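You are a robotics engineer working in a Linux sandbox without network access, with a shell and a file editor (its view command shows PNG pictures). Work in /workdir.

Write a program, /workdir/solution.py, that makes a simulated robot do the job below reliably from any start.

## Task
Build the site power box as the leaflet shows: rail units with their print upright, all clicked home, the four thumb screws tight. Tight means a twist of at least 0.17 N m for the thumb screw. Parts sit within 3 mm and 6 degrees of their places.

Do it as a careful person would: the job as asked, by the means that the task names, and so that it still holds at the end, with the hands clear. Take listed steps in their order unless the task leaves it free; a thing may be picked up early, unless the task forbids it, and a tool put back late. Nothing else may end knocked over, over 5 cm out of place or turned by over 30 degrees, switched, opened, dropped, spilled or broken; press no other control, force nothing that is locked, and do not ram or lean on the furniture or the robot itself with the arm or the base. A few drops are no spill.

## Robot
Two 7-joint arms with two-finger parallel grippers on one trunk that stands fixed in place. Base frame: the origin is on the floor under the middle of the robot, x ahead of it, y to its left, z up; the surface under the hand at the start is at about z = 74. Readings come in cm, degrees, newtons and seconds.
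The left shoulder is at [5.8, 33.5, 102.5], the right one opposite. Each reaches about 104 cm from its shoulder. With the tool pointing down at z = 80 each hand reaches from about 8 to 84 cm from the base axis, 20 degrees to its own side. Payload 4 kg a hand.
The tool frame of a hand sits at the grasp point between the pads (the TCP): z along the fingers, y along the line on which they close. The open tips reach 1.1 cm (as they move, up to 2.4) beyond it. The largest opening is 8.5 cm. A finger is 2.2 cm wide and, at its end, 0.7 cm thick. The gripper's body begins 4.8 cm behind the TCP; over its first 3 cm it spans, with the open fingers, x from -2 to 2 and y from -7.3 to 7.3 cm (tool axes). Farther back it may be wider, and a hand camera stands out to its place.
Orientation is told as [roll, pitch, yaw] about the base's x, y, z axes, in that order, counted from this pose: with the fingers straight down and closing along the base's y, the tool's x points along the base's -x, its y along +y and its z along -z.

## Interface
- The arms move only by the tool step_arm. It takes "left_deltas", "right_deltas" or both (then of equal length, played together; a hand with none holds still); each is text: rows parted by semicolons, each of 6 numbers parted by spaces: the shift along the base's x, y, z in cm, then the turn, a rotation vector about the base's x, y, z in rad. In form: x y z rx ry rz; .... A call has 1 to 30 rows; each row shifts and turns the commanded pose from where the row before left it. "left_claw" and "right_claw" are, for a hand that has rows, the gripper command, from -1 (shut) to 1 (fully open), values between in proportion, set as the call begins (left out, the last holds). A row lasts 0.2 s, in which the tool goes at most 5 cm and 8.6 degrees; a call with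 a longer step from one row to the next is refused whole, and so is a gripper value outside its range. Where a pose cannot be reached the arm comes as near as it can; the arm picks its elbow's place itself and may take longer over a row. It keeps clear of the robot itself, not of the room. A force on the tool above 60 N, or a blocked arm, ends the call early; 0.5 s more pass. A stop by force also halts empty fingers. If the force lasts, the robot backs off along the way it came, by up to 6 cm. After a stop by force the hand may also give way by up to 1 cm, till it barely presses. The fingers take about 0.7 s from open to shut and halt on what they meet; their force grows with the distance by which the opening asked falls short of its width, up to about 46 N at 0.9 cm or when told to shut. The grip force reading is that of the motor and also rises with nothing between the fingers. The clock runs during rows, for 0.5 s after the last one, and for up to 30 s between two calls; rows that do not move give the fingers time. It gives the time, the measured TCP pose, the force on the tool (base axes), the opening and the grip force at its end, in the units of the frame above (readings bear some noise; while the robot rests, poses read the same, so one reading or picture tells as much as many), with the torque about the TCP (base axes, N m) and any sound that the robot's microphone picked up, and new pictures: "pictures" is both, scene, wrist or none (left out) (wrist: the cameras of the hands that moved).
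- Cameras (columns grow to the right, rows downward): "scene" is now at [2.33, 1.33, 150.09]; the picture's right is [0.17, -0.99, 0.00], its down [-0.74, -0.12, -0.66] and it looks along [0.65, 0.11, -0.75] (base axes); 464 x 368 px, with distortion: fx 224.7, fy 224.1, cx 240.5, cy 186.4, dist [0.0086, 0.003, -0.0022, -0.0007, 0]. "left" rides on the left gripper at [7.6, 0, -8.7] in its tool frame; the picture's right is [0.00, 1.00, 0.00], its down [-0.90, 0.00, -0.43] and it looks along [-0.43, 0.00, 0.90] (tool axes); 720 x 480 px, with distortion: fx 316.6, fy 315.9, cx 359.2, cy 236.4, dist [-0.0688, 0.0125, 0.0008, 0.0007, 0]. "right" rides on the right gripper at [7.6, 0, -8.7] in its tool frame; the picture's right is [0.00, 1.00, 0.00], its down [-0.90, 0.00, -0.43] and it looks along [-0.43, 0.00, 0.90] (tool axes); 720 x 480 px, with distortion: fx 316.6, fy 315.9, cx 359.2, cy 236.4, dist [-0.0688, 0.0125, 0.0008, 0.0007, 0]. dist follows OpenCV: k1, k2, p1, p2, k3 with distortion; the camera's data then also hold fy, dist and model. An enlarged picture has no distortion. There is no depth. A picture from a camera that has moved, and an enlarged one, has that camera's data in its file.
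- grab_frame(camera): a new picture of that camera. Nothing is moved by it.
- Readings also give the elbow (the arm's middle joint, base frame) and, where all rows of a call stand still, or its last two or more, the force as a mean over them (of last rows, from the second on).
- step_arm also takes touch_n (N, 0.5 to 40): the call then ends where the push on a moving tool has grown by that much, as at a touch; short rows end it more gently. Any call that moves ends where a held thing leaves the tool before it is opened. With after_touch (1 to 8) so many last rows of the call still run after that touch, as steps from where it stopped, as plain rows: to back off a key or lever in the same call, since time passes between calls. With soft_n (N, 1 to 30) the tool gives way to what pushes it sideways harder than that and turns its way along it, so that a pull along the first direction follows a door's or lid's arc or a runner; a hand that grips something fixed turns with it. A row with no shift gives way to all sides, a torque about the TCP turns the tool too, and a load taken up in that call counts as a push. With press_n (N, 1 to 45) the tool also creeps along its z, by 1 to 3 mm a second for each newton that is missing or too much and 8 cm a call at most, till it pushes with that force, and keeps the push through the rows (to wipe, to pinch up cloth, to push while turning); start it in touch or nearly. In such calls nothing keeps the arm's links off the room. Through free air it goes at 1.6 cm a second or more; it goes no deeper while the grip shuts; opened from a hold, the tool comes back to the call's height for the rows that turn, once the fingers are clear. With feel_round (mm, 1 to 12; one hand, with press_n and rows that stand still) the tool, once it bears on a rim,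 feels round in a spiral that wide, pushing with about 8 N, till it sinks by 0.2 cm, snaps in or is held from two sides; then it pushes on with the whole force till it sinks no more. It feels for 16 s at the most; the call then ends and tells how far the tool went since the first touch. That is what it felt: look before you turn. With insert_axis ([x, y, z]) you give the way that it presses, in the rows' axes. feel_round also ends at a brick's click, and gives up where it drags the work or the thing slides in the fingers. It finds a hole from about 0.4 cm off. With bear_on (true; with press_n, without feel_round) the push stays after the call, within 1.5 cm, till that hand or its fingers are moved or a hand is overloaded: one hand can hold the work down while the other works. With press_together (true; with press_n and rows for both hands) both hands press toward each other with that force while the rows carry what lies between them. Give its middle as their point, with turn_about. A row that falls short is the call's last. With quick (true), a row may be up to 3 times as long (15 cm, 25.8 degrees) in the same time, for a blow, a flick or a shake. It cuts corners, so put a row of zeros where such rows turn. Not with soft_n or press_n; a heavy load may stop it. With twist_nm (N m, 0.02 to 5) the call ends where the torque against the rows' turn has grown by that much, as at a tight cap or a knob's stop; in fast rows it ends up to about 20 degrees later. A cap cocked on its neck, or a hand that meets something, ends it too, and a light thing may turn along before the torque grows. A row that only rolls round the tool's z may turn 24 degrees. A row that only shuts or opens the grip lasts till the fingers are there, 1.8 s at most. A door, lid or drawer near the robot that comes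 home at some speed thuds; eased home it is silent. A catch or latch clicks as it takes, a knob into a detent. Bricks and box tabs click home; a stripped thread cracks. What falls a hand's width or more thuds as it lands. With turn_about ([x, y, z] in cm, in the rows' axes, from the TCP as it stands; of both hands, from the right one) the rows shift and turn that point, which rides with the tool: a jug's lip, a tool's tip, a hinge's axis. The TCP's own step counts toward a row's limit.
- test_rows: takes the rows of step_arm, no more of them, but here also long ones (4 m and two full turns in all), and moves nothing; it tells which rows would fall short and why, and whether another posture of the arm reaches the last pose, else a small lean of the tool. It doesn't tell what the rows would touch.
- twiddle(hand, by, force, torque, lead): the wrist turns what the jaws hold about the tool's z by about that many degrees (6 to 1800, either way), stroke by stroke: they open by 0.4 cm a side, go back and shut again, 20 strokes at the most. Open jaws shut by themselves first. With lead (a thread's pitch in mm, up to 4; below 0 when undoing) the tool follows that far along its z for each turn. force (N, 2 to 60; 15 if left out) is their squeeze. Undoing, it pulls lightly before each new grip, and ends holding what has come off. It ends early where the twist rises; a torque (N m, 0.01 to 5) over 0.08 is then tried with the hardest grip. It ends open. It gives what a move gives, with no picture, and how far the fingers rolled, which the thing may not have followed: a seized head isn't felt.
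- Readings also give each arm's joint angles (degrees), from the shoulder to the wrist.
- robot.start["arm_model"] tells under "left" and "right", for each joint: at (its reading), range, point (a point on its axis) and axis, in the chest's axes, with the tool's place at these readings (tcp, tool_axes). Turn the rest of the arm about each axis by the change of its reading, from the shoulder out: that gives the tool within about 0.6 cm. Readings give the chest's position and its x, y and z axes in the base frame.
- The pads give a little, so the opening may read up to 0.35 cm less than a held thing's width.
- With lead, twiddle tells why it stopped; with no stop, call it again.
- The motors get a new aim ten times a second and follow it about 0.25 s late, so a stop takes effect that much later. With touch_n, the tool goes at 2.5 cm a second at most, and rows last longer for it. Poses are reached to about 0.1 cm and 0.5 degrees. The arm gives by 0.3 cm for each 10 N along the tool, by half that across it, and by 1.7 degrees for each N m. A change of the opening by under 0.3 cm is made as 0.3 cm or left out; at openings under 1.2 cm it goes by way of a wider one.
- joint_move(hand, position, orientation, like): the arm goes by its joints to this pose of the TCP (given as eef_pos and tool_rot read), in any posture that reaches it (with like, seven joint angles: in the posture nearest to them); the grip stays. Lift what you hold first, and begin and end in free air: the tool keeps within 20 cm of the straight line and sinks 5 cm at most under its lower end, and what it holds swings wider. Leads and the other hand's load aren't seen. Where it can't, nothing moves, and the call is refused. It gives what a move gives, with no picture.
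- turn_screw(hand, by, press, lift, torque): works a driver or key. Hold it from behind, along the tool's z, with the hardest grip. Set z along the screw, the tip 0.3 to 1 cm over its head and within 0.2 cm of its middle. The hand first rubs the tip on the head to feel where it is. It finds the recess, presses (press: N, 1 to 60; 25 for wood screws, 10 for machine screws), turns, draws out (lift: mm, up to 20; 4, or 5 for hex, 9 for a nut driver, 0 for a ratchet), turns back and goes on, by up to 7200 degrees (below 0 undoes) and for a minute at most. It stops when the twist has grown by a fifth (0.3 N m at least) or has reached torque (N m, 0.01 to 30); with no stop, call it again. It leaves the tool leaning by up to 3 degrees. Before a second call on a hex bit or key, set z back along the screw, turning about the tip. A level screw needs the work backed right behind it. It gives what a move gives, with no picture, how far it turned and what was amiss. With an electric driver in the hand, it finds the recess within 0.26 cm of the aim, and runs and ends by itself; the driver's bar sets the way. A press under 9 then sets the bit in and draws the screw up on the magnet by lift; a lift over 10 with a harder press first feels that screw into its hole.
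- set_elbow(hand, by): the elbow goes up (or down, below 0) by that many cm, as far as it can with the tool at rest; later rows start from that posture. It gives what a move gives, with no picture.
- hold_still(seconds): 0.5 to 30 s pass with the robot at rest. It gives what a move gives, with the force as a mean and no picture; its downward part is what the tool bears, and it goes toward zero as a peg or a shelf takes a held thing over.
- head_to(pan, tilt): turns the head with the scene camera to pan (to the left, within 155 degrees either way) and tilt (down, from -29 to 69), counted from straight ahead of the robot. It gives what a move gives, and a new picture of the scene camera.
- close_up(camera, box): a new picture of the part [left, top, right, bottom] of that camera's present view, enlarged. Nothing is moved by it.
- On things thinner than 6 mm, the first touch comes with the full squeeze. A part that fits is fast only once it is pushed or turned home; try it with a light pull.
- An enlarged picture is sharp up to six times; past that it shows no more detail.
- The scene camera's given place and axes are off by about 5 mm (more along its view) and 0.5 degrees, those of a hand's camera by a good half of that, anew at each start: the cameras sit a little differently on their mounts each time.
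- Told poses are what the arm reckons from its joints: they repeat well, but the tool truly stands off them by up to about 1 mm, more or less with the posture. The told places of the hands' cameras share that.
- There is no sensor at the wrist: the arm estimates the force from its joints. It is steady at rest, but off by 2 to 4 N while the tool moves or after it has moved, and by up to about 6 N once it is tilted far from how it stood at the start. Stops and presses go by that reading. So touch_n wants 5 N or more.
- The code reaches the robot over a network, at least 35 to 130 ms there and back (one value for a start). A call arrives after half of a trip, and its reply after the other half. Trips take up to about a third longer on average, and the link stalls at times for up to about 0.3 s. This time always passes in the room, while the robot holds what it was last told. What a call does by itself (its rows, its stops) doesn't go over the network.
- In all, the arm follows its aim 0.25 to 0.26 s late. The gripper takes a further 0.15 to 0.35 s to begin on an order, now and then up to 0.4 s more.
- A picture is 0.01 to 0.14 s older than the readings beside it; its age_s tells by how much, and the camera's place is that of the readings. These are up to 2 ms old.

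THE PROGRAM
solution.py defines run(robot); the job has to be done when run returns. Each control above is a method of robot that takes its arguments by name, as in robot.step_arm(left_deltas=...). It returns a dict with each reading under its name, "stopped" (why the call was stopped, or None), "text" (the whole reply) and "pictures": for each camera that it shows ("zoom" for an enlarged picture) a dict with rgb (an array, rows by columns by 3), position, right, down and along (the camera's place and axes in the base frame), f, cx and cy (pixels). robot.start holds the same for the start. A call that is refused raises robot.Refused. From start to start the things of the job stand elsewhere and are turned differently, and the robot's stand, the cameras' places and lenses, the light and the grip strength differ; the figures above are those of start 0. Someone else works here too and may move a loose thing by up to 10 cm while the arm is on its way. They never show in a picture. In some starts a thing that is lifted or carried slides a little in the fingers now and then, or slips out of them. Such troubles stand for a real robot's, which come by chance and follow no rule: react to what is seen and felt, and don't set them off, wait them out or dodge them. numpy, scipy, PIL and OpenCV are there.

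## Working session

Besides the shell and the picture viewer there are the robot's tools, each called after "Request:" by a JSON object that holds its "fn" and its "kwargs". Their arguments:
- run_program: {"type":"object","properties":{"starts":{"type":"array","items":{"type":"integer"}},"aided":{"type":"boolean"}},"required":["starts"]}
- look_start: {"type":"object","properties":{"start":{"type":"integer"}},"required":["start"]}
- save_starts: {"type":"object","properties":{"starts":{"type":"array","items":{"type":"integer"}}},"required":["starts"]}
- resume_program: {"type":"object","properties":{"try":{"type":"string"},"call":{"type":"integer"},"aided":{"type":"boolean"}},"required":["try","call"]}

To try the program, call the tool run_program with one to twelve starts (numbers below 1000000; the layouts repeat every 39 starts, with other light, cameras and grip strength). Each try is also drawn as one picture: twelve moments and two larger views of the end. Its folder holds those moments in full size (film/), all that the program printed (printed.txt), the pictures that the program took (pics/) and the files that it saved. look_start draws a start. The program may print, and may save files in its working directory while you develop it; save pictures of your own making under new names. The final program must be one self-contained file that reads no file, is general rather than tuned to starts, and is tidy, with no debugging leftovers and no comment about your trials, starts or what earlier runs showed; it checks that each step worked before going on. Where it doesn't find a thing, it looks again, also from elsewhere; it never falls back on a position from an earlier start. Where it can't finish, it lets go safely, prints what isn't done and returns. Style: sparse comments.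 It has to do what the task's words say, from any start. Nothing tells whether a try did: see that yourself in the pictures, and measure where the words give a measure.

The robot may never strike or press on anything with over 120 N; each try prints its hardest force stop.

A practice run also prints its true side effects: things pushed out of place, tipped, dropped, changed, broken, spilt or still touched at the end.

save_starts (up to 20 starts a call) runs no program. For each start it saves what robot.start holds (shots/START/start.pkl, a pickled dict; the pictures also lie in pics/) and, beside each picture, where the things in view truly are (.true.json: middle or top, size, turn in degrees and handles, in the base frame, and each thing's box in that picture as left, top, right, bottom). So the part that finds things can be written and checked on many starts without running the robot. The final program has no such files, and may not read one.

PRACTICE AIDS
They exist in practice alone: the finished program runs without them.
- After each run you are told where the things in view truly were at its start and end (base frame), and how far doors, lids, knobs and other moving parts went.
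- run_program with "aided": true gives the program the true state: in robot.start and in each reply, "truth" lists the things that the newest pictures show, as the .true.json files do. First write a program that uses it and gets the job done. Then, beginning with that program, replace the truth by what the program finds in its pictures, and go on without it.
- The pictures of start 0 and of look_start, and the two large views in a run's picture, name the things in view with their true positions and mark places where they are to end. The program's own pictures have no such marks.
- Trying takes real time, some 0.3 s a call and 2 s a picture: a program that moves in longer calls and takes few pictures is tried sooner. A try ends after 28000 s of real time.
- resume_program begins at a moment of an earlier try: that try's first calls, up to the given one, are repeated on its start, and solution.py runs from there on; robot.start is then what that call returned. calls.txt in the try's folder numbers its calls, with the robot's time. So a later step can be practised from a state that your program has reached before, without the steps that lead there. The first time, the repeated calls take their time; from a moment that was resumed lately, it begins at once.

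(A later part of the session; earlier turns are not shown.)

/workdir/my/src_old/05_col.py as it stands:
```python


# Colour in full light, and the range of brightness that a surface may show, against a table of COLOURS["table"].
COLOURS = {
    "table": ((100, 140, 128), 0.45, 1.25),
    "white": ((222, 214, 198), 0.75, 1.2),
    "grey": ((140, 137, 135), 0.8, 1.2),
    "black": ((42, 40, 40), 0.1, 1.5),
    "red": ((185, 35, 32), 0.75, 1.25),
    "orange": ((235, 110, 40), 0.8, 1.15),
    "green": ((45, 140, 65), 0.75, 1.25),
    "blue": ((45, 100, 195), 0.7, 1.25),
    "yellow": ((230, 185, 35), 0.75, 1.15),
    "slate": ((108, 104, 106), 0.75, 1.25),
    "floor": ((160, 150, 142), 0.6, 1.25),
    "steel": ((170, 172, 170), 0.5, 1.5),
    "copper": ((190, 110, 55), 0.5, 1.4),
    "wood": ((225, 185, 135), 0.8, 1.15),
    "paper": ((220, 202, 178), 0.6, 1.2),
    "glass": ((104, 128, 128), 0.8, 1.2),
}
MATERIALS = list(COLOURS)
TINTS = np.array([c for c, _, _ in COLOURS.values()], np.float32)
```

```bash
cd /workdir; cat src/00_head.py src/05_col.py src/10_shape.py src/15_parts.py
```

```text
"""Builds the site power box. Lengths are in cm, angles in degrees, poses are 4x4 matrices."""
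import copy
import itertools
from contextlib import contextmanager, suppress
from functools import cached_property, lru_cache
from typing import NamedTuple

import cv2
import numpy as np
from scipy.ndimage import gaussian_filter1d
from scipy.spatial import ConvexHull
from scipy.spatial.transform import Rotation

X, Y, Z = np.eye(3)
DOWN = np.diag([-1.0, 1.0, -1.0])
TABLE_Z = 74.0
TABLE_HALF = np.array([35.0, 65.0])
HANDS = ("left", "right")
WIDEST = 8.52


class Failed(Exception):
    """A step did not work; the caller may look again and retry."""


# ---------------------------------------------------------------- poses

def turn(axis, degrees):
    a = np.radians(np.asarray(degrees, float))
    i, j = {"x": (1, 2), "y": (2, 0), "z": (0, 1)}[axis]
    m = np.zeros(a.shape + (3, 3))
    m[..., 3 - i - j, 3 - i - j] = 1
    m[..., i, i] = m[..., j, j] = np.cos(a)
    m[..., j, i] = np.sin(a)
    m[..., i, j] = -np.sin(a)
    return m


def pose(position=(0, 0, 0), rotation=np.eye(3)):
    position, rotation = np.asarray(position, float), np.asarray(rotation, float)
    m = np.zeros(np.broadcast_shapes(position.shape[:-1], rotation.shape[:-2]) + (4, 4))
    m[..., :3, :3], m[..., :3, 3], m[..., 3, 3] = rotation, position, 1
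    return m


def yawed(degrees):
    return pose(rotation=turn("z", degrees))


def inv(m):
    return np.linalg.inv(m)


def apply(m, points):
    offset = m[..., None, :3, 3] if m.ndim > 2 else m[:3, 3]
    return np.asarray(points, float) @ np.swapaxes(m[..., :3, :3], -1, -2) + offset


def raised(m, by):
    return pose(np.multiply.outer(by, Z)) @ m


def backed(m, by):
    return m @ pose(np.multiply.outer(by, -Z))


def unit(v):
    return v / (np.linalg.norm(v, axis=-1, keepdims=True) + 1e-12)


def rotvec(rotation):
    return Rotation.from_matrix(rotation).as_rotvec()


def spin(vector):
    return Rotation.from_rotvec(vector).as_matrix()


def twist(six):
    return pose(six[:3], spin(six[3:]))


def aligning(a, b):
    """The least turn that takes direction a to direction b."""
    axis = np.cross(a, b)
    if np.linalg.norm(axis) < 1e-6 and a @ b < 0:
        return spin(np.pi * unit(np.cross(a, X if abs(a[0]) < 0.9 else Y)))
    return spin(unit(axis) * np.arctan2(np.linalg.norm(axis), a @ b))


def angle(a, b):
    trace = np.sum(a[..., :3, :3] * b[..., :3, :3], axis=(-1, -2))
    return np.degrees(np.arccos(np.clip((trace - 1) / 2, -1, 1)))


def distance(a, b):
    return np.linalg.norm(a[..., :3, 3] - b[..., :3, 3], axis=-1)


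def heading(m):
    return np.degrees(np.arctan2(m[..., 1, 0], m[..., 0, 0]))


def grid(*axes):
    return np.stack(np.meshgrid(*axes, indexing="ij"), -1).reshape(-1, len(axes))


def spaced(low, high, step):
    return np.linspace(low, high, int(np.ceil((high - low) / step - 1e-6)) + 1)


# ---------------------------------------------------------------- colours

# Each material in deep shade, in dim light and in full light, when the table has the colour TABLE_TINT.
TABLE_TINT = np.array([108.0, 140.0, 133.0])
COLOURS = {
    "table": ((34, 48, 46), (67, 88, 83), (134, 173, 164)),
    "glass": ((61, 74, 72), (77, 93, 91), (145, 175, 172)),
    "white": ((70, 78, 74), (195, 192, 182), (255, 255, 247)),
    "grey": ((47, 51, 50), (122, 124, 122), (190, 190, 187)),
    "slate": ((36, 42, 43), (82, 86, 85), (150, 150, 147)),
    "black": ((8, 8, 8), (15, 15, 15), (80, 78, 74)),
    "floor": ((55, 55, 52), (92, 90, 86), (238, 230, 212)),
    "steel": ((45, 52, 50), (98, 104, 100), (255, 255, 255)),
    "paper": ((78, 73, 63), (180, 168, 152), (260, 246, 224)),
    "wood": ((75, 58, 36), (200, 168, 125), (265, 235, 182)),
    "copper": ((65, 38, 15), (185, 112, 62), (262, 245, 195)),
    "brass": ((60, 50, 20), (120, 100, 40), (230, 195, 90)),
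    "red": ((55, 18, 15), (160, 34, 30), (230, 68, 58)),
    "orange": ((100, 42, 12), (215, 97, 27), (265, 132, 48)),
    "yellow": ((55, 48, 6), (168, 137, 22), (255, 210, 65)),
    "green": ((16, 52, 24), (44, 130, 66), (80, 188, 102)),
    "blue": ((18, 37, 72), (38, 75, 142), (78, 132, 222)),
}
MATERIALS = list(COLOURS)
SHINE = np.array([{"copper": 1.8, "brass": 1.5, "steel": 1.2}.get(m, 1) for m in MATERIALS], np.float32)


def opponent(rgb):
    """Brightness, warmth and greenness."""
    return rgb @ np.array([[1 / 3, 1, -0.5], [1 / 3, 0, 1], [1 / 3, -1, -0.5]], np.float32)


SHADES = opponent(np.array(list(COLOURS.values()), np.float32))
HUES = np.array([[np.interp(np.arange(256), np.r_[0, s[:, 0]], np.r_[0, s[:, k]]) for k in (1, 2)] for s in SHADES], np.float32)


def likeness(colour, material, lit=True):
    """How well opponent colours suit a material, from 0 to 1; lit surfaces face upward."""
    light = colour[..., 0]
    level = np.clip(light, 0, 255).astype(int)
    warm, green = HUES[material, 0, level], HUES[material, 1, level]
    vivid, very_green = np.abs(warm), np.maximum(np.abs(green) - 14, 0)
    low = np.where(lit, SHADES[material, 1, 0], SHADES[material, 0, 0])
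    errors = [(light - np.clip(light, low, SHADES[material, 2, 0])) / (5 + 0.1 * light + 0.12 * vivid + 0.2 * very_green),
              (colour[..., 1] - warm) / (7 + 0.03 * light + 0.17 * vivid),
              (colour[..., 2] - green) / (2.6 + 0.01 * light + 0.035 * vivid + 0.2 * very_green)]
    return np.exp(-sum(e ** 2 for e in errors) / 2 / SHINE[material] ** 2)
# ---------------------------------------------------------------- shapes

def span(v):
    return (-v, v) if np.isscalar(v) else sorted(v)


def block(material, x, y, z, top=0.0, bottom=0.0):
    """A box with bevelled top or bottom edges; a single number means minus to plus."""
    (x0, x1), (y0, y1) = span(x), span(y)
    levels = [(z[0], bottom), (z[0] + bottom, 0), (z[1] - top, 0), (z[1], top)]
    return material, np.array([(a, b, h) for h, k in levels for a in (x0 + k, x1 - k) for b in (y0 + k, y1 - k)])


def drum(material, profile, x=0.0, y=0.0, sides=24):
    """A turned solid from (height, radius) pairs."""
    a = np.arange(sides) * 2 * np.pi / sides
    return material, np.array([(x + r * c, y + r * s, h) for h, r in profile for c, s in zip(np.cos(a), np.sin(a))])


def disc(material, radius, height, x=0.0, y=0.0):
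    return drum(material, [(height - 0.05, radius), (height + 0.01, radius)], x, y, sides=12)


def slab(material, x, y, profile):
    """A plate with rounded corners of the given (height, radius) profile."""
    radius = max(r for _, r in profile)
    return material, np.vstack([drum(material, profile, a, b, 12)[1] for a in span(x - radius) for b in span(y - radius)])


def moved(solid, by):
    return solid[0], apply(by, solid[1])


class Shape:
    """A union of convex solids; those without a material are holes."""

    def __init__(self, solids):
        self.solids, planes, owners, edges, faces = [], [], [], [], []
        for index, (material, points) in enumerate(solids):
            hull = ConvexHull(points)
            own, face = np.unique(hull.equations.round(5) + 0.0, axis=0, return_inverse=True)
            face = face.ravel()
            for i, k in zip(*np.nonzero(face[:, None] < face[hull.neighbors])):
                edges.append(points[np.delete(hull.simplices[i], k)])
                faces.append((len(planes) + face[i], len(planes) + face[hull.neighbors[i, k]]))
            planes += list(own)
            owners += [index] * len(own)
            self.solids.append(points[hull.vertices])
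        self.planes, self.owner = np.array(planes, np.float32), np.array(owners)
        self.edges, self.faces = np.array(edges), np.array(faces)
        self.first = np.searchsorted(self.owner, np.arange(len(solids)))
        self.material = np.array([MATERIALS.index(m) if m else -1 for m, _ in solids])
        self.hollow = self.material < 0
        self.sharp = np.sum(self.planes[self.faces[:, 0], :3] * self.planes[self.faces[:, 1], :3], 1) < 0.8
        points = np.vstack([p for m, p in solids if m])
        self.corners = points[ConvexHull(points).vertices]
        self.centre = (points.min(0) + points.max(0)) / 2
        self.radius = np.linalg.norm(points - self.centre, axis=1).max()

    def clearance(self, points):
        """Roughly how far points lie outside the shape."""
        heights = np.tensordot(self.planes[:, :3], points, (1, -1)) + self.planes[:, 3].reshape(-1, *[1] * (points.ndim - 1))
        return np.maximum.reduceat(heights, self.first)[~self.hollow].min(0)

    def cast(self, eye, targets):
        """Along rays from the eye: depth (1 at the target), material and surface normal."""
        height = -(self.planes[:, :3] @ eye.astype(np.float32) + self.planes[:, 3])
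        slope = self.planes[:, :3] @ (targets - eye).T.astype(np.float32)
        slope[np.abs(slope) < 1e-9] = 1e-9
        t = height[:, None] / slope
        enter = np.maximum.reduceat(np.where(slope < 0, t, -1e9), self.first)
        leave = np.minimum.reduceat(np.where(slope > 0, t, 1e9), self.first)
        for h in np.flatnonzero(self.hollow):
            inside = (enter >= enter[h]) & (enter < leave[h]) & ~self.hollow[:, None]
            enter = np.where(inside, leave[h], enter)
        enter = np.where((enter < leave) & (enter > 0) & ~self.hollow[:, None], enter, np.inf)
        solid, depth = enter.argmin(0), enter.min(0)
        sign = np.where(self.hollow[self.owner], -1, 1)[:, None]
        plane = ((t == depth) & (slope * sign < 0)).argmax(0)
        return depth, self.material[solid], (self.planes[:, :3] * sign)[plane]

    def outline(self, eye, spacing):
        """Points on the edges that may show from the eye, with their directions."""
        facing = (self.planes[:, :3] @ eye + self.planes[:, 3] > 0)[self.faces]
        hollow = self.hollow[self.owner[self.faces[:, 0]]]
        chosen = np.flatnonzero(np.where(hollow, self.sharp, (facing[:, 0] != facing[:, 1]) | (facing[:, 0] & self.sharp)))
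        start, along = self.edges[chosen, 0], self.edges[chosen, 1] - self.edges[chosen, 0]
        counts = (np.linalg.norm(along, axis=1) / spacing + chosen * 0.618 % 1).astype(int)
        edge = np.repeat(np.arange(len(chosen)), counts)
        share = (np.arange(len(edge)) - np.repeat(counts.cumsum() - counts, counts) + 0.5) / counts[edge]
        return start[edge] + share[:, None] * along[edge], unit(along[edge])


def cast(parts, eye, targets):
    """What rays meet first among (shape, pose) pairs and the table: depth, material, normal, part index."""
    rays = targets - eye
    depth = (TABLE_Z - eye[2]) / np.minimum(rays[:, 2], -1e-6)
    material, owner, normal = np.zeros(len(rays), int), np.full(len(rays), -1), np.tile(Z, (len(rays), 1))
    for index, (shape, at) in enumerate(parts):
        near = np.flatnonzero(np.linalg.norm(np.cross(unit(rays), apply(at, shape.centre) - eye), axis=1) < shape.radius)
        if len(near):
            d, m, n = shape.cast(apply(inv(at), eye), apply(inv(at), targets[near]))
            hit = d < depth[near]
            near = near[hit]
            depth[near], material[near], normal[near], owner[near] = d[hit], m[hit], n[hit] @ at[:3, :3].T, index
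    return depth, material, normal, owner


# ---------------------------------------------------------------- the parts

BOTH = (-1, 1)
FLOOR, RIM = 0.6, 5.4
RIBS = -11.7 + np.r_[0, 4, 8 + 2.2 * np.arange(8)]
RAIL_Y, POCKET_Y, BUSBAR_Y = 4.2, -5.4, -0.7
POCKETS = (-7.6, 0, 7.6)
BOSSES = [(13.3 * a, 8.0 * b) for a, b in ((-1, -1), (1, 1), (1, -1), (-1, 1))]


def case_solids():
    wall = (FLOOR, RIM)
    solids = [block("black", 14.5, (8.83 * k, 9.2 * k), wall) for k in BOTH]
    solids += [block("black", (-14.5, -14.13), (1.4 * k, 9.2 * k), wall) for k in BOTH]
    solids += [block("black", (14.13, 14.5), 9.2, wall), block("black", (-14.5, -14.13), 1.4, (FLOOR, 2.0))]
    solids += [block("floor", 14.5, 9.2, (0, FLOOR)), block("steel", 11.7, (RAIL_Y - 1.72, RAIL_Y + 1.72), (FLOOR, 1.1))]
    solids += [drum("black", [(FLOOR, 0.8), (RIM, 0.8)], x, y, 16) for x, y in BOSSES]
    solids += [block("black", (x - 0.15, x + 0.15), (RAIL_Y - 2.4, RAIL_Y + 2.4), (FLOOR, 1.65), top=0.08) for x in RIBS]
    for x, k in itertools.product(POCKETS, BOTH):
        solids += [block("black", (x + 2.05 * k, x + 2.35 * k), (POCKET_Y - 2.05, POCKET_Y + 2.05), (FLOOR, 1.58), top=0.08),
                   block("black", (x - 2.35, x + 2.35), (POCKET_Y + 1.75 * k, POCKET_Y + 2.05 * k), (FLOOR, 1.58), top=0.08)]
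    for k in BOTH:
        solids.append(block("black", (7.62 * k, 7.88 * k), (BUSBAR_Y - 0.8, BUSBAR_Y + 0.8), (FLOOR, 1.97)))
        solids += [block("black", (6.4 * k, 7.7 * k), (BUSBAR_Y + 0.55 * j, BUSBAR_Y + 0.8 * j), (FLOOR, 1.97)) for j in BOTH]
    return solids


def cover_solids():
    through = (0.49, 0.91)
    solids = [slab("yellow", 14.5, 9.2, [(0.5, 0.7), (0.9, 0.7)]), block(None, 11.65, (RAIL_Y - 2.37, RAIL_Y + 2.37), through)]
    solids += [drum(None, [(z, 2.31) for z in through], x, POCKET_Y) for x in POCKETS]
    solids += [disc("black", 0.37, 0.9, x, y) for x, y in BOSSES]
    solids.append(block("black", 4.9, (-1.77, -0.43), (3.1, 4.3), top=0.12, bottom=0.12))
    for k in BOTH:
        solids += [block("black", (4.0 * k, 4.9 * k), (-1.7, -0.5), (0.9, 3.3)), block("black", 10, (8.5 * k, 8.78 * k), (0, 0.5)),
                   block("yellow", (12.26 * k, 12.56 * k), (RAIL_Y - 1.5, RAIL_Y + 1.5), (0.9, 1.4))]
        solids += [block("yellow", (7.5 * k, 10 * k), (RAIL_Y + 2.77 * j, RAIL_Y + 3.07 * j), (0.9, 1.4)) for j in BOTH]
    return solids


def unit_solids(colour, half, lever=None, dot=None):
    solids = [block(colour, half, 4, (0.55, 4.4)), block(colour, half, 2.25, (4.4, 6), top=0.15)]
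    solids += [block(colour, half, (1.8 * k, 4 * k), (0, 0.55), bottom=0.17) for k in BOTH]
    if lever:
        return solids + [block(lever, half - 0.3, (-1.17, -0.32), (6, 6.8), top=0.1)]
    return solids + [drum(dot, [(6, 0.38), (6.08, 0.33)], y=-0.8, sides=12)]


def outlet_solids(colour):
    return [drum(colour, [(4.6, 2.18), (7.55, 2.18), (7.8, 1.98)], sides=32),
            slab(colour, 2.7, 2.7, [(4.05, 0.17), (4.13, 0.25), (4.52, 0.25), (4.6, 0.17)]),
            block("slate", 2, 1.7, (0, 4.05), bottom=0.2), disc("black", 0.36, 7.8, y=-0.86),
            *[disc("black", 0.26, 7.8, 0.77 * k, 0.47) for k in BOTH]]


def gland_solids():
    solids = [block("white", 0.25, 1.34, (0, 3.4))]
    for k in BOTH:
        outward = pose((0, 0, 1.7), turn("y", 90 * k))
        solids += [block("white", (0.25 * k, 0.6 * k), 1.9, (0, 3.4)), moved(disc("black", 0.6, 1.7), outward),
                   moved(drum("white", [(0.6, 1.3), (1.4, 1.3), (1.7, 1.0)], sides=6), outward)]
    return solids


def busbar_solids():
    return [block("copper", 7.2, 0.34, (1.8, 2.7)), block("black", 7.5, 0.5, (0, 1.8))]


def screw_solids():
    return [drum("steel", [(2.4, 0.95), (2.55, 1.1), (3.65, 1.1), (3.8, 0.95)]),
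            drum("steel", [(1.4, 0.66), (2.4, 0.66)], sides=16), drum("steel", [(0, 0.25), (1.4, 0.25)], sides=12)]


def leaflet_solids():
    sheet = np.array([(x, y, z) for x in span(21.3) for y, z in ((0, 0), (14, 26.6), (14.3, 26.6), (0.3, 0))])
    return [("paper", sheet), block("floor", 21.3, (0.3, 19), (0, 0.2))]


def strip_solids():
    return [block("wood", 8.45, 1.4, (0, 1.6))]


class Hold(NamedTuple):
    """Two opposite faces, across the y axis of a frame in the part, and the leans about y from which to take them."""
    width: float
    x: float
    z: tuple
    frame: np.ndarray = np.eye(4)
    leans: tuple = (0, 45)
    cost: float = 0.0


class Kind:
    """A sort of thing: its shape, how it may lie, the turns that leave its outline alike or all of it the same."""

    def __init__(self, name, solids, lying=(), alike=(0,), same=(0,), holds=(), colour=None, plainness=1.0):
        self.name, self.solids, self.lying, self.holds, self.plainness = name, solids, lying, holds, plainness
        self.alike, self.same = yawed(alike), yawed(same)
        self.colour = MATERIALS.index(colour or solids[0][0])
        self.marks = [MATERIALS.index(solids[-1][0])]

    @cached_property
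    def shape(self):
        return Shape(self.solids)

    @cached_property
    def rests(self):
        """Poses on the table, upright first, with the middle over the origin."""
        rests = []
        for axis, degrees in [("x", 0), *self.lying]:
            rotation = turn(axis, degrees)
            x, y, _ = rotation @ self.shape.centre
            rests.append(pose((-x, -y, TABLE_Z - (self.shape.corners @ rotation[2]).min()), rotation))
        return np.array(rests)

    def settled(self, at):
        """The nearest pose in which it rests on the table."""
        rests = (self.rests[:, None] @ self.alike[:2]).reshape(-1, 4, 4)
        rest = rests[np.argmax(rests[:, 2, :3] @ at[2, :3])]
        relative = at[:3, :3] @ rest[:3, :3].T
        degrees = np.degrees(np.arctan2(relative[1, 0] - relative[0, 1], relative[0, 0] + relative[1, 1]))
        return pose(apply(at, self.shape.centre) * (1, 1, 0), turn("z", degrees)) @ rest


def rail_unit(name, colour, half, **mark):
    holds = [Hold(4.5, half, (4.4, 5.85), leans=(0, 90)), Hold(8.0, half, (1.5, 4.4), leans=(30, 135), cost=3.5),
             *[Hold(4.4, half, (2.35, 3.85), pose((0, 0, 2.2), turn("x", 90 * k)), (45, 135), 1.0) for k in BOTH]]
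    return Kind(name, unit_solids(colour, half, **mark), [("y", 90)], (0, 180), holds=holds)


def outlet(name, colour):
    holds = [Hold(4.36, 0.4, (4.6, 7.55), yawed(degrees), (0, 30 if degrees % 90 else 90)) for degrees in range(0, 180, 30)]
    holds += [Hold(width, half, (1.2, 4.0), yawed(degrees), (75, 135), 0.5) for width, half, degrees in ((3.4, 2, 0), (4, 1.7, 90))]
    return Kind(name, outlet_solids(colour), [("y", 80), ("x", 76)], (0, 180, 90, 270), holds=holds)


CASE = Kind("case", case_solids(), colour="floor")
LEAFLET = Kind("leaflet", leaflet_solids(), plainness=0.6)
STRIP = Kind("screw holder", strip_solids(), alike=(0, 180), same=(0, 180))
GLAND = Kind("cable gland", gland_solids(), alike=(0, 180), same=(0, 180), holds=[Hold(3.4, 0.8, (0.9, 2.5), yawed(90))])
BUSBAR = Kind("busbar", busbar_solids(), [("x", 90)], (0, 180), (0, 180),
              [Hold(1.0, 7, (0.2, 1.8)), Hold(0.68, 7, (1.8, 2.7), cost=1.0)], plainness=0.75)
MAIN = rail_unit("main switch", "red", 1.8, lever="black")
TRIP = rail_unit("earth leakage trip", "grey", 1.8, lever="blue")
SURGE = rail_unit("surge arrester", "orange", 0.9, dot="green")
LAMP = rail_unit("supply lamp", "black", 0.9, dot="red")
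BREAKER = rail_unit("circuit breaker", "white", 0.9, lever="black")
NEUTRAL = rail_unit("neutral block", "blue", 0.9, dot="brass")
EARTH = rail_unit("earth block", "green", 0.9, dot="brass")
RAIL_UNITS = [MAIN, TRIP, SURGE, LAMP, BREAKER, BREAKER, BREAKER, NEUTRAL, EARTH]
YELLOW_OUTLET, BLUE_OUTLET = outlet("yellow outlet", "yellow"), outlet("blue outlet", "blue")
OUTLETS = [YELLOW_OUTLET, BLUE_OUTLET, BLUE_OUTLET]
COVER = Kind("cover", cover_solids(), holds=[Hold(1.34, 3.5, (3.2, 4.2), pose((0, -1.1, 0)))])
SCREW = Kind("thumb screw", screw_solids(), [("y", 90), ("y", 180)], same=range(0, 360, 30),
             holds=[Hold(2.2, 0.35, (2.5, 3.7), yawed(d), (0, 30 if d else 135)) for d in range(0, 180, 30)], plainness=0.8)
WINDOW = Kind("window", [block("glass", 12.2, 2.7, (0, 2.4))], alike=(0, 180), same=(0, 180), holds=[Hold(5.4, 11, (0.2, 2.4))],
              plainness=0.8)

# The leaflet's order, with each part's place in the case.
STEPS = [(GLAND, (-14.315, 0, 2.0)), (BUSBAR, (0, BUSBAR_Y, FLOOR)),
         *[(kind, (x, RAIL_Y, FLOOR)) for kind, x in zip(RAIL_UNITS, (RIBS[1:] + RIBS[:-1]) / 2)],
         *[(kind, (x, POCKET_Y, FLOOR)) for kind, x in zip(OUTLETS, POCKETS)],
         (COVER, (0, 0, RIM - 0.5)), *[(SCREW, (x, y, RIM - 1.0)) for x, y in BOSSES], (WINDOW, (0, RAIL_Y, RIM + 0.4))]


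class Thing:
    def __init__(self, kind, at=None):
        self.kind, self.pose = kind, at
        self.seated, self.last, self.oriented, self.handled, self.shunned = [], None, len(kind.alike) <= len(kind.same), 0, 0.0

    @property
    def parts(self):
        return [(self.kind.shape, self.pose)] + [(kind.shape, self.pose @ seat) for kind, seat in self.seated]

    @property
    def centre(self):
        return apply(self.pose, self.kind.shape.centre)

    @property
    def footprint(self):
        return cv2.convexHull(np.float32(apply(self.pose, self.kind.shape.corners)[:, :2]))

    def overlaps(self, other):
        a, b = self.footprint, other.footprint + np.float32([0.013, 0.007])
        return cv2.intersectConvexConvex(a, b)[0] > 0.25 * min(cv2.contourArea(a), cv2.contourArea(b))


def fingertip(gap):
    """How far the tips reach beyond the tool's origin."""
    return np.sqrt(5.75 ** 2 - (gap / 2 - 0.57) ** 2) - 3.3


def hand_boxes(shut, opening):
    """The room that the gripper takes between two gaps, in its tool frame: fingertips, links and body."""
    tip, root, inner, outer = fingertip(shut), fingertip(opening), shut / 2, opening / 2
    tips = [box for k in BOTH for box in ((1.1, (k * inner, k * (outer + 0.7)), (root - 3.75, tip)),
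                                          (0.75, (k * outer, k * (outer + 1.3)), (root - 3.9, tip - 0.65)))]
    links = [(1.6, (k * (inner + 0.2), k * (outer + 3.3)), (root - 6, tip - 3.8)) for k in BOTH] + [(2, 6.1 + 0.16 * opening, (-9.5, -4.8))]
    body = [(3.8, 3.8, (-20, -10)), ((-5.4, -3), 1.6, (-12, -8.2)), ((3.5, 9.8), 1.6, (-12, -8.2)),
            ((3.5, 8), 4.7, (-17, -14)), (4.8, 4.8, (-36, -20))]
    return tips, links, body


def box_points(boxes, step):
    """Points over the faces of boxes."""
    found = []
    for box in boxes:
        points = grid(*[spaced(*span(side), step) for side in box])
        found.append(points[((points == points.min(0)) | (points == points.max(0))).any(1)])
    return np.vstack(found)


@lru_cache(64)
def finger_shape(gap):
    tips, links, _ = hand_boxes(gap, gap)
    return Shape([block("black", *[np.add(span(side), (-0.1, 0.1)) for side in box]) for box in tips + links])
```

```bash
cd /workdir; cat src/20_sight.py src/30_scene.py
```

```text
# ---------------------------------------------------------------- seeing

def camera_pose(shot):
    u, _, v = np.linalg.svd(np.c_[shot["right"], shot["down"], shot["along"]])
    return pose(shot["position"], u @ v)


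class Camera:
    """What has been learned about a hand's camera: its error on the mount and its colour balance."""

    def __init__(self):
        self.correction, self.gain = np.eye(4), np.ones(3, np.float32)

    def balance(self, pictures):
        pixels = np.vstack([p.rgb[::4, ::4].reshape(-1, 3) for p in pictures]) + 1.0
        hue = np.log(pixels[:, 1:] / pixels[:, :1])
        chosen = (hue[:, 0] > 0.12) & (hue[:, 0] < 0.7) & (np.abs(hue[:, 0] - hue[:, 1] - 0.08) < 0.25) & (pixels[:, 1] > 60)
        for _ in range(3):
            chosen = (np.linalg.norm(hue - np.median(hue[chosen], 0), axis=1) < 0.12) & (pixels[:, 1] > 60)
        self.gain = (TABLE_TINT / np.median(pixels[chosen], 0)).astype(np.float32)


class Picture:
    def __init__(self, shot, camera, tool, gap, shadow=0.25):
        self.rgb, self.camera, self.told, self.shadow = np.asarray(shot["rgb"]), camera, camera_pose(shot), shadow
        self.focal, self.middle = shot["f"], np.array([shot["cx"], shot["cy"]])
        self.size = np.array(self.rgb.shape[1::-1])
        self.fingers = (finger_shape(round(gap, 1)), tool)

    @cached_property
    def colours(self):
        return opponent(np.where(self.rgb.min(-1, keepdims=True) > 245, 255, self.rgb * self.camera.gain).astype(np.float32))

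    @property
    def pose(self):
        return self.told @ self.camera.correction

    @property
    def eye(self):
        return self.pose[:3, 3]

    def project(self, points):
        local = (points - self.eye) @ self.pose[:3, :3]
        return local[..., :2] / np.maximum(local[..., 2:], 1.0) * self.focal + self.middle

    def shows(self, points, margin=6):
        pixels = self.project(points)
        return np.all((pixels > margin) & (pixels < self.size - margin), -1) & ((points - self.eye) @ self.pose[:3, 2] > 4)

    def rays(self, pixels):
        return np.c_[(pixels - self.middle) / self.focal, np.ones(len(pixels))] @ self.pose[:3, :3].T

    def on_level(self, pixels, z):
        rays = self.rays(pixels)
        return self.eye + rays * ((z - self.eye[2]) / np.minimum(rays[:, 2:], -0.05))

    def sample(self, pixels):
        pixels = np.float32(pixels)
        return cv2.remap(self.colours, pixels[..., 0], pixels[..., 1], cv2.INTER_LINEAR, borderMode=cv2.BORDER_REPLICATE)

    def suits(self, colour, material, lit):
        """How well colours suit materials, allowing for the hand's own shadow."""
        return np.maximum(likeness(colour, material, lit), self.shadow * likeness(colour, material, False))

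    def paint(self, image, shape, at, scale, offset=0.0, values=None):
        """Draws a shape into a scaled image, low solids first."""
        solids = [apply(at, points) for points in shape.solids]
        for k in np.argsort([points[:, 2].max() for points in solids]):
            corners = cv2.convexHull(np.int32((((self.project(solids[k]) + 0.5) * scale - 0.5) - offset) * 8))
            cv2.fillConvexPoly(image, corners, int(shape.material[k] + 1 if values is None else values[k]), shift=3)


class Edges:
    """Points on the edges of a thing as a picture should show them, each with the nearby edges that it does show."""

    def __init__(self, thing, others, picture, reach):
        self.picture, eye, own = picture, picture.eye, thing.parts
        spacing = max(4 * np.linalg.norm(thing.centre - eye) / picture.focal, thing.kind.shape.radius / 45)
        found = [(at, *shape.outline(apply(inv(at), eye), spacing)) for shape, at in own]
        points = np.vstack([apply(at, p) for at, p, _ in found])
        along = np.vstack([d @ at[:3, :3].T for at, _, d in found])
        shown = picture.shows(points)
        points, along = points[shown], along[shown]
        across = unit(np.cross(along, points - eye))
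        far = np.linalg.norm(points - eye, axis=1)
        aside = across * (1.5 * far / picture.focal)[:, None]
        sides = cast(own + others + [picture.fingers], eye, np.vstack([points - aside, points + aside]))
        depth, material, normal, owner = [v.reshape(2, len(points), *v.shape[1:]) for v in sides]
        mine = (owner >= 0) & (owner < len(own))
        crease = mine.all(0) & (material[0] == material[1])
        keep = (mine.any(0) & (depth.max(0) > 1 - 0.15 / far) & (mine | (depth > 1 - 0.15 / far)).all(0)
                & np.where(crease, np.sum(normal[0] * normal[1], 1) < 0.6, material[0] != material[1]))
        keep &= ~(crease & (material[0] == MATERIALS.index("black")))
        self.points, self.crease, self.count = points[keep], crease[keep], int(keep.sum())
        self.pixel = np.median(far) / picture.focal if self.count else 1.0
        if self.count:
            self.match(along[keep], across[keep], material[:, keep], normal[:, keep, 2] > 0.75, mine[:, keep], reach)

    def match(self, along, across, material, lit, mine, reach):
        picture, pixels = self.picture, self.picture.project(self.points)
        tangent = unit(picture.project(self.points + 0.01 * along) - pixels)
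        normal = tangent[:, ::-1] * (1, -1)
        normal *= np.sign(np.sum(normal * (picture.project(self.points + 0.01 * across) - pixels), 1))[:, None]
        self.slope = np.stack([np.sum((picture.project(self.points + 0.001 * e) - pixels) * normal, 1) for e in np.eye(3)], 1) * 1000
        half = int(np.clip(reach / self.pixel, 3, 70)) + 5
        steps = np.arange(-half, half + 1)
        line = pixels[:, None] + steps[:, None] * normal[:, None]
        profile = np.mean([picture.sample(line + k * tangent[:, None]) for k in (-2.4, -1.2, 0, 1.2, 2.4)], 0)
        rise = np.linalg.norm(gaussian_filter1d(profile, 1.1, axis=1, order=1) * (1, 0.55, 1.3), axis=-1)
        suits = [picture.suits(gaussian_filter1d(profile, 0.8, axis=1), m[:, None], up[:, None]) for m, up in zip(material, lit)]
        sides = []
        for k, shift in ((0, 1), (1, -1)):
            expected, opposite = [np.maximum(np.roll(suits[j], 2 * shift, 1), np.roll(suits[j], 4 * shift, 1)) for j in (k, 1 - k)]
            sides.append(np.where(mine[k][:, None], 0.1 + 0.9 * expected, np.maximum(expected, 0.6 - 0.5 * opposite)))
        weight = np.sqrt(sides[0] * sides[1]) ** 1.5 * np.clip((rise - 0.7) / (rise + 2), 0, 1)
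        weight[(rise <= np.roll(rise, 1, 1)) | (rise < np.roll(rise, -1, 1)) | (np.abs(steps) > half - 4)] = 0
        best = np.argsort(-weight, axis=1)[:, :5]
        before, peak, after = [np.take_along_axis(np.roll(rise, k, 1), best, 1) for k in (1, 0, -1)]
        self.offsets = steps[best] + np.clip(0.5 * (before - after) / np.minimum(before - 2 * peak + after, -1e-6), -0.5, 0.5)
        self.weights = np.take_along_axis(weight, best, 1) * np.where(self.crease, 0.3, 1)[:, None]

    def jacobian(self, frame):
        return np.c_[self.slope @ frame[:3, :3], np.cross(self.points - frame[:3, 3], self.slope) @ frame[:3, :3]]

    def pull(self, shift, blur):
        """For each point: where the picture wants it, and how firmly."""
        blur = max(blur / self.pixel, 0.7)
        shares = self.weights * np.exp(-((self.offsets - shift[:, None]) / blur) ** 2 / 2)
        total = shares.sum(1)
        firmness = total / (total + 0.15) / blur ** 2 / max(2.0, self.count / 60)
        return np.sum(shares * self.offsets, 1) / (total + 1e-9), firmness

    def support(self, slack=0.06):
        """The share of the outline that the picture bears out, and the number of points tried."""
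        if not self.count or self.crease.all():
            return 0.0, 0
        near = self.weights * np.exp(-(self.offsets / max(slack / self.pixel, 1.3)) ** 2 / 2)
        return float(np.mean(np.minimum(near.max(1)[~self.crease] / 0.3, 1))), int(np.sum(~self.crease))


ON_TABLE = np.r_[2, 2, 0.004, np.radians([0.03, 0.03, 15])]
NUDGED = ON_TABLE * (0.25, 0.25, 1, 1, 1, 0.4)
IN_HAND = np.r_[0.12, 0.05, 0.1, np.radians([0.4, 0.8, 0.4])]
SLID = IN_HAND * (3, 1, 4, 1, 7, 1)
ROUGH, FINE = (0.6, 0.3, 0.14, 0.06, 0.03), (0.25, 0.1, 0.04, 0.02)


def fit(thing, pictures, others, spread=ON_TABLE, frame=None, blurs=ROUGH):
    """Moves a thing to where the pictures show its edges, as far as the spread about the frame allows."""
    start, state = thing.pose, np.zeros(6)
    frame = pose(thing.centre) if frame is None else frame
    for blur in blurs:
        views = [e for e in (Edges(thing, others, p, 2.5 * blur) for p in pictures) if e.count]
        jacobians, step = [e.jacobian(frame @ pose(state[:3])) for e in views], np.zeros(6)
        for sharpening in (1, 1, 0.8, 0.8, 0.6, 0.6):
            stiffness, force = np.diag(spread ** -2.0), -state / spread ** 2
            for e, j in zip(views, jacobians):
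                wanted, firmness = e.pull(j @ step, blur * sharpening)
                stiffness, force = stiffness + j.T @ (j * firmness[:, None]), force + j.T @ (firmness * wanted)
            step = np.linalg.solve(stiffness, force)
        state += step
        thing.pose = frame @ twist(state) @ inv(frame) @ start


def support(thing, pictures, others, slack=0.06):
    shares, counts = np.array([Edges(thing, others, p, 3 * slack).support(slack) for p in pictures]).T
    return shares @ counts / max(counts.sum(), 1), int(counts.sum())


def covering(thing, picture, count):
    """About count pixels over a thing's box in a picture, and the area that each stands for."""
    corners = picture.project(apply(thing.pose, thing.kind.shape.corners))
    low, high = corners.min(0), corners.max(0)
    step = np.sqrt(np.prod(high - low) / count)
    return grid(*[np.arange(a, b, step) for a, b in zip(low, high)]), (step * np.linalg.norm(thing.centre - picture.eye) / picture.focal) ** 2


def compare(thing, others, picture, pixels):
    """At each pixel: the material expected, how well the colour suits it, and whether the thing itself should show."""
    _, material, normal, owner = cast(thing.parts + others + [picture.fingers], picture.eye, picture.eye + 20 * picture.rays(pixels))
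    inside = np.all((pixels > 3) & (pixels < picture.size - 4), -1)
    suits = picture.suits(picture.sample(pixels[None])[0], material, normal[:, 2] > 0.75)
    return material, suits * inside, inside & (owner >= 0) & (owner < len(thing.parts))


def exposure(thing, picture, others):
    """The share of a thing that a picture should show."""
    if not picture.shows(apply(thing.pose, thing.kind.shape.corners), -100).any():
        return 0.0
    pixels, _ = covering(thing, picture, 300)
    whole = cast(thing.parts, picture.eye, picture.eye + 20 * picture.rays(pixels))[3] >= 0
    return compare(thing, others, picture, pixels)[2].sum() / max(whole.sum(), 1)


def judge(thing, pictures, others, slack=0.1):
    """How well outline and colours in the pictures bear out a thing's pose, from 0 to 1."""
    found = [compare(thing, others, p, covering(thing, p, 400)[0]) for p in pictures]
    suits = np.concatenate([np.minimum(suits[shown] / 0.4, 1) for _, suits, shown in found])
    return support(thing, pictures, others, slack)[0] * np.sqrt(suits.sum() / max(len(suits), 1))


def orient(thing, pictures, others):
    """Turns a thing to the one of its lookalike poses whose lever, dot or holes show; tells by how many cm2 it leads."""
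    twins = [Thing(thing.kind, thing.pose @ by) for by in thing.kind.alike]
    scores = np.zeros(len(twins))
    for picture in pictures:
        pixels, area = covering(thing, picture, 6000)
        materials, suits, _ = map(np.array, zip(*[compare(twin, others, picture, pixels) for twin in twins]))
        marks = np.isin(materials, thing.kind.marks).any(0) & (materials != materials[0]).any(0)
        scores += np.minimum(suits[:, marks] / 0.4, 1).sum(1) * area
    lead = scores.max() - np.sort(scores)[-2]
    if lead > 0.15:
        thing.pose = twins[scores.argmax()].pose
    return lead


def calibrate(pictures, things, others):
    """Finds the cameras' errors on their mounts from several views of things on the table."""
    cameras = list(dict.fromkeys(p.camera for p in pictures))
    mount_error, arm_error = np.r_[[0.35] * 3, [0.006] * 3], np.r_[[0.04] * 3, [0.0006] * 3]
    unknowns = cameras + pictures + things
    spread = np.concatenate([mount_error] * len(cameras) + [arm_error] * len(pictures) + [ON_TABLE] * len(things))
    starts = [c.correction for c in cameras] + [p.told for p in pictures] + [t.pose for t in things]
    frames, state = {t: pose(t.centre) for t in things}, np.zeros(len(spread))
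    for blur in (0.7, 0.45, 0.25, 0.12, 0.06, 0.03):
        views, step = [], np.zeros(len(spread))
        for picture, thing in itertools.product(pictures, things):
            if picture.shows(thing.centre, -100):
                e = Edges(thing, others + [part for t in things if t is not thing for part in t.parts], picture, 2.5 * blur)
                if e.count:
                    columns = np.concatenate([6 * unknowns.index(u) + np.arange(6) for u in (picture.camera, picture, thing)])
                    views.append((e, columns, np.c_[-np.tile(e.jacobian(picture.pose), 2), e.jacobian(frames[thing])]))
        for sharpening in (1, 1, 0.8, 0.6):
            stiffness, force = np.diag(spread ** -2.0), -state / spread ** 2
            for e, columns, j in views:
                wanted, firmness = e.pull(j @ step[columns], blur * sharpening)
                stiffness[np.ix_(columns, columns)] += j.T @ (j * firmness[:, None])
                force[columns] += j.T @ (firmness * wanted)
            step = np.linalg.solve(stiffness, force)
        state += step
        for unknown, start, six in zip(unknowns, starts, state.reshape(-1, 6)):
            if unknown in cameras:
                unknown.correction = start @ twist(six)
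            elif unknown in pictures:
                unknown.told = start @ twist(six)
            else:
                unknown.pose = unknown.kind.settled(frames[unknown] @ twist(six) @ inv(frames[unknown]) @ start)


class Search:
    """Matches a kind's outline and colours against the parts of a picture that nothing known explains."""

    def __init__(self, kind, picture, known, table):
        self.kind, self.picture, shape = kind, picture, kind.shape
        self.cell = max(0.16, shape.radius / 32)
        self.scale = min(1.0, (picture.eye[2] - TABLE_Z) / picture.focal / self.cell)
        colours = cv2.resize(picture.colours, None, fx=self.scale, fy=self.scale, interpolation=cv2.INTER_AREA)
        taken = np.zeros(colours.shape[:2], np.uint8)
        for other, at in known + [picture.fingers]:
            if picture.shows(apply(at, other.corners), -300).any():
                layer = np.zeros_like(taken)
                picture.paint(layer, other, at, self.scale)
                taken |= layer
        pixels = grid(np.arange(taken.shape[0]), np.arange(taken.shape[1]))[:, ::-1]
        self.places = picture.on_level((pixels + 0.5) / self.scale - 0.5, TABLE_Z + min(shape.centre[2], 2)).reshape(*taken.shape, 3)
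        self.free = free = (taken == 0) & np.all(np.abs(self.places[..., :2] - table) < TABLE_HALF + 3, -1)
        self.bare = bare = likeness(colours, 0, False)
        self.materials = list(dict.fromkeys([kind.colour, *shape.material[~shape.hollow]]))
        suits = [np.maximum(likeness(colours, m), 0.6 * likeness(colours, m, False)) for m in self.materials]
        suits = [s ** 4 / (s ** 3 + bare ** 3 + 1e-9) for s in suits]
        self.gains = [np.float32((1.25 * s - 0.25 - 0.7 * bare * (1 - s)) * free) for s in suits]
        self.own = np.float32(suits[0] * free)

    def spots(self, count=4):
        """Likely middles, as (amount of the kind's colour, cell)."""
        size = max(self.kind.shape.radius * 0.35, 0.6) / self.cell
        amount = cv2.GaussianBlur(self.own, (0, 0), size, borderType=cv2.BORDER_CONSTANT)
        rows, columns = np.nonzero((amount >= cv2.dilate(amount, np.ones((int(size) * 2 + 1,) * 2))) & (amount > 0.04))
        return sorted(((amount[r, c], (r, c)) for r, c in zip(rows, columns)), reverse=True)[:count]

    def best(self, cell):
        """The best pose near a cell for each way of lying, as (score, pose)."""
        picture, shape, results = self.picture, self.kind.shape, []
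        room = int(shape.radius * 0.75 / self.cell) + 3
        ring = np.ones((2 * int(0.6 / self.cell + 1) + 1,) * 2, np.uint8)
        for rest in self.kind.rests[self.kind is SCREW:]:
            turns = spaced(-110, -70, 2) if self.kind is LEAFLET else spaced(0, 360, min(15, 50 / shape.radius + 1))[:-1]
            level = apply(rest, shape.centre)[2]
            middle = picture.on_level((np.array([cell[::-1]]) + 0.5) / self.scale - 0.5, level)[0]
            poses = pose(middle * (1, 1, 0), turn("z", turns)) @ rest
            pixels = (picture.project(apply(poses, shape.corners)).reshape(-1, 2) + 0.5) * self.scale - 0.5
            low = np.maximum(pixels.min(0), -200).astype(int) - len(ring)
            width, height = np.minimum(pixels.max(0), np.add(self.own.shape[::-1], 200)).astype(int) + len(ring) - low
            shift = np.float32([[1, 0, room - low[0]], [0, 1, room - low[1]]])
            windows = [cv2.warpAffine(g, shift, (width + 2 * room, height + 2 * room)) for g in self.gains + [self.own]]
            trials = []
            for at in poses:
                labels = np.zeros((height, width), np.uint8)
                picture.paint(labels, shape, at, self.scale, low)
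                body = np.uint8(labels > 0)
                masks = [labels == m + 1 for m in self.materials] + [-0.7 * (cv2.dilate(body, ring) - body)]
                scores = sum(cv2.matchTemplate(w, np.float32(m), cv2.TM_CCORR) for w, m in zip(windows, masks))
                _, score, _, place = cv2.minMaxLoc(scores)
                there = picture.on_level(picture.project(middle)[None] + np.subtract(place, room) / self.scale, level)[0]
                trials.append((score * self.cell ** 2, pose(there - middle) @ at))
            results.append(max(trials, key=lambda trial: trial[0]))
        return results




# ---------------------------------------------------------------- the table and what is on it

LARGE = [[CASE], [COVER], [LEAFLET], [STRIP]]
SMALL = [OUTLETS + RAIL_UNITS, [BUSBAR, GLAND], [WINDOW], [SCREW]]
CONVINCING = 0.55
UNSEEN = Shape([block("black", 3, 3, (0, 0.3))])


def table_middle(shot):
    """Finds the teal table top in the head camera's picture."""
    xs, ys = np.arange(0, 141.0), np.arange(-110, 111.0)
    points = apply(inv(camera_pose(shot)), grid(xs, ys, [TABLE_Z]))
    lens = np.array([[shot["f"], 0, shot["cx"]], [0, shot["fy"], shot["cy"]], [0, 0, 1.0]])
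    pixels = cv2.projectPoints(points, np.zeros(3), np.zeros(3), lens, np.array(shot["dist"], float))[0]
    light = np.log(cv2.remap(np.asarray(shot["rgb"]), np.float32(pixels.reshape(len(xs), len(ys), 2)), None, cv2.INTER_LINEAR) + 5.0)
    hue = light[..., 1:] - light[..., :1]
    sample = hue[35:95, 60:170].reshape(-1, 2)
    sample = sample[(sample[:, 0] > 0.12) & (sample[:, 0] > sample[:, 1] - 0.15)]
    teal = np.exp(-(np.linalg.norm(hue - np.median(sample[sample[:, 1] > np.median(sample[:, 1])], 0), axis=-1) / 0.15) ** 4)
    cover = cv2.boxFilter(teal, -1, tuple(int(v) for v in 2 * TABLE_HALF[::-1]), borderType=cv2.BORDER_CONSTANT)
    i, j = np.unravel_index(cover.argmax(), cover.shape)
    return np.array([xs[i], ys[j]]) - 0.5


class Scene:
    """What is believed about the things on the table; a thing without a pose is lost."""

    def __init__(self, table):
        self.table, self.case, self.blocked = table, Thing(CASE), []
        self.things = [self.case, Thing(LEAFLET), Thing(STRIP)] + [Thing(kind) for kind, _ in STEPS]

    @property
    def known(self):
        return [t for t in self.things if t.pose is not None]

    @property
    def lost(self):
        return [t for t in self.things if t.pose is None]

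    def parts(self, *but):
        return [part for t in self.known if t not in but for part in t.parts]

    def relief(self, *but):
        return Relief(self.table, self.parts(*but) + self.blocked)

    def block(self, place):
        """Keeps away from a place at which something unseen was felt."""
        self.blocked.append((UNSEEN, pose(np.r_[place[:2, 3], TABLE_Z])))

    def guesses(self, kind, count, pictures, single):
        """Fitted poses of a kind among what the pictures leave unexplained, as (merit, thing)."""
        known, chosen, results = self.parts(), [], []
        searches = [Search(kind, picture, known, self.table) for picture in pictures]
        spots = [(amount * (1 - 0.4 * np.abs(2 * np.divide(cell, s.own.shape) - 1).max() ** 4), k, cell)
                 for k, s in enumerate(searches) for amount, cell in s.spots(count + 3)]
        for _, k, cell in sorted(spots, reverse=True):
            place = searches[k].places[cell]
            if len(chosen) < 2 * count + 3 and sum(np.linalg.norm(place - other) < 0.7 * kind.shape.radius for other in chosen) < 2:
                chosen.append(place)
                for score, at in searches[k].best(cell):
                    guess = Thing(kind, at)
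                    if score > 0 and np.all(np.abs(guess.centre[:2] - self.table) < TABLE_HALF + 2):
                        fit(guess, [pictures[k]], known)
                        shares = [exposure(guess, p, known) if p is pictures[k] or not single else 0 for p in pictures]
                        views = [p for p, share in zip(pictures, shares) if share > (0.05 if kind is LEAFLET else 0.3)]
                        if views:
                            fit(guess, views, known, blurs=FINE)
                            whole = 1 if kind is LEAFLET else min(1, 0.4 + max(shares))
                            likely = 0.7 if guess.pose[2, 2] < -0.9 else 1
                            results.append((judge(guess, views, known) * whole * likely, guess))
        return results

    def search(self, pictures, groups=(*LARGE, *SMALL), single=False):
        """Looks for lost things, large ones first, and takes the most convincing guesses first."""
        for group in groups:
            for least in (0.72, CONVINCING, CONVINCING):
                wanted = [t.kind for t in self.lost if t.kind in group]
                guesses = [g for kind in dict.fromkeys(wanted) for g in self.guesses(kind, wanted.count(kind), pictures, single)]
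                for merit, guess in sorted(guesses, key=lambda g: -g[0]):
                    thing = next((t for t in self.lost if t.kind is guess.kind), None)
                    if thing and merit > least * guess.kind.plainness and not any(guess.overlaps(t) for t in self.known):
                        thing.pose, thing.merit = guess.kind.settled(guess.pose), merit
                        self.orient(thing, [p for p in pictures if p.shows(thing.centre)], self.parts(thing))

    def lose(self, thing):
        thing.last, thing.pose, thing.shunned = thing.centre, None, 0.0
        thing.oriented = len(thing.kind.alike) <= len(thing.kind.same)

    def confirm(self, picture, focus, carried=()):
        """Refits the things near a point that the picture shows; those that it belies are lost."""
        for thing in self.known:
            if thing.kind is LEAFLET or np.linalg.norm(thing.centre - focus) > 13 + thing.kind.shape.radius:
                continue
            others = self.parts(thing) + list(carried)
            share = exposure(thing, picture, others) * (2 if thing.kind.shape.radius > 10 else 1)
            if share > 0.35:
                trial = copy.copy(thing)
                fit(trial, [picture], others, NUDGED)
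                thing.merit = judge(trial, [picture], others)
                if thing.merit < 0.45 * thing.kind.plainness * min(1, share + 0.2):
                    self.lose(thing)
                elif share > 0.5:
                    thing.pose = thing.kind.settled(trial.pose)
                    self.orient(thing, [picture], others)

    def orient(self, thing, pictures, others):
        if len(thing.kind.alike) > len(thing.kind.same) and orient(thing, pictures, others) > 0.15:
            thing.pose, thing.oriented = thing.kind.settled(thing.pose), True

    def strangers(self, picture, carried=()):
        """Places on the table where the picture shows something unexplained."""
        search = Search(SCREW, picture, self.parts() + list(carried), self.table)
        inside = np.all(np.abs(search.places[..., :2] - self.table) < TABLE_HALF - 3, -1)
        odd = cv2.erode(np.uint8(search.free & inside & (search.bare < 0.02)), np.ones((6, 6)), borderValue=0)
        count, _, stats, middles = cv2.connectedComponentsWithStats(odd)
        return [search.places[int(row), int(column)] for (column, row), size in zip(middles[1:], stats[1:, 4]) if size > 25]
```

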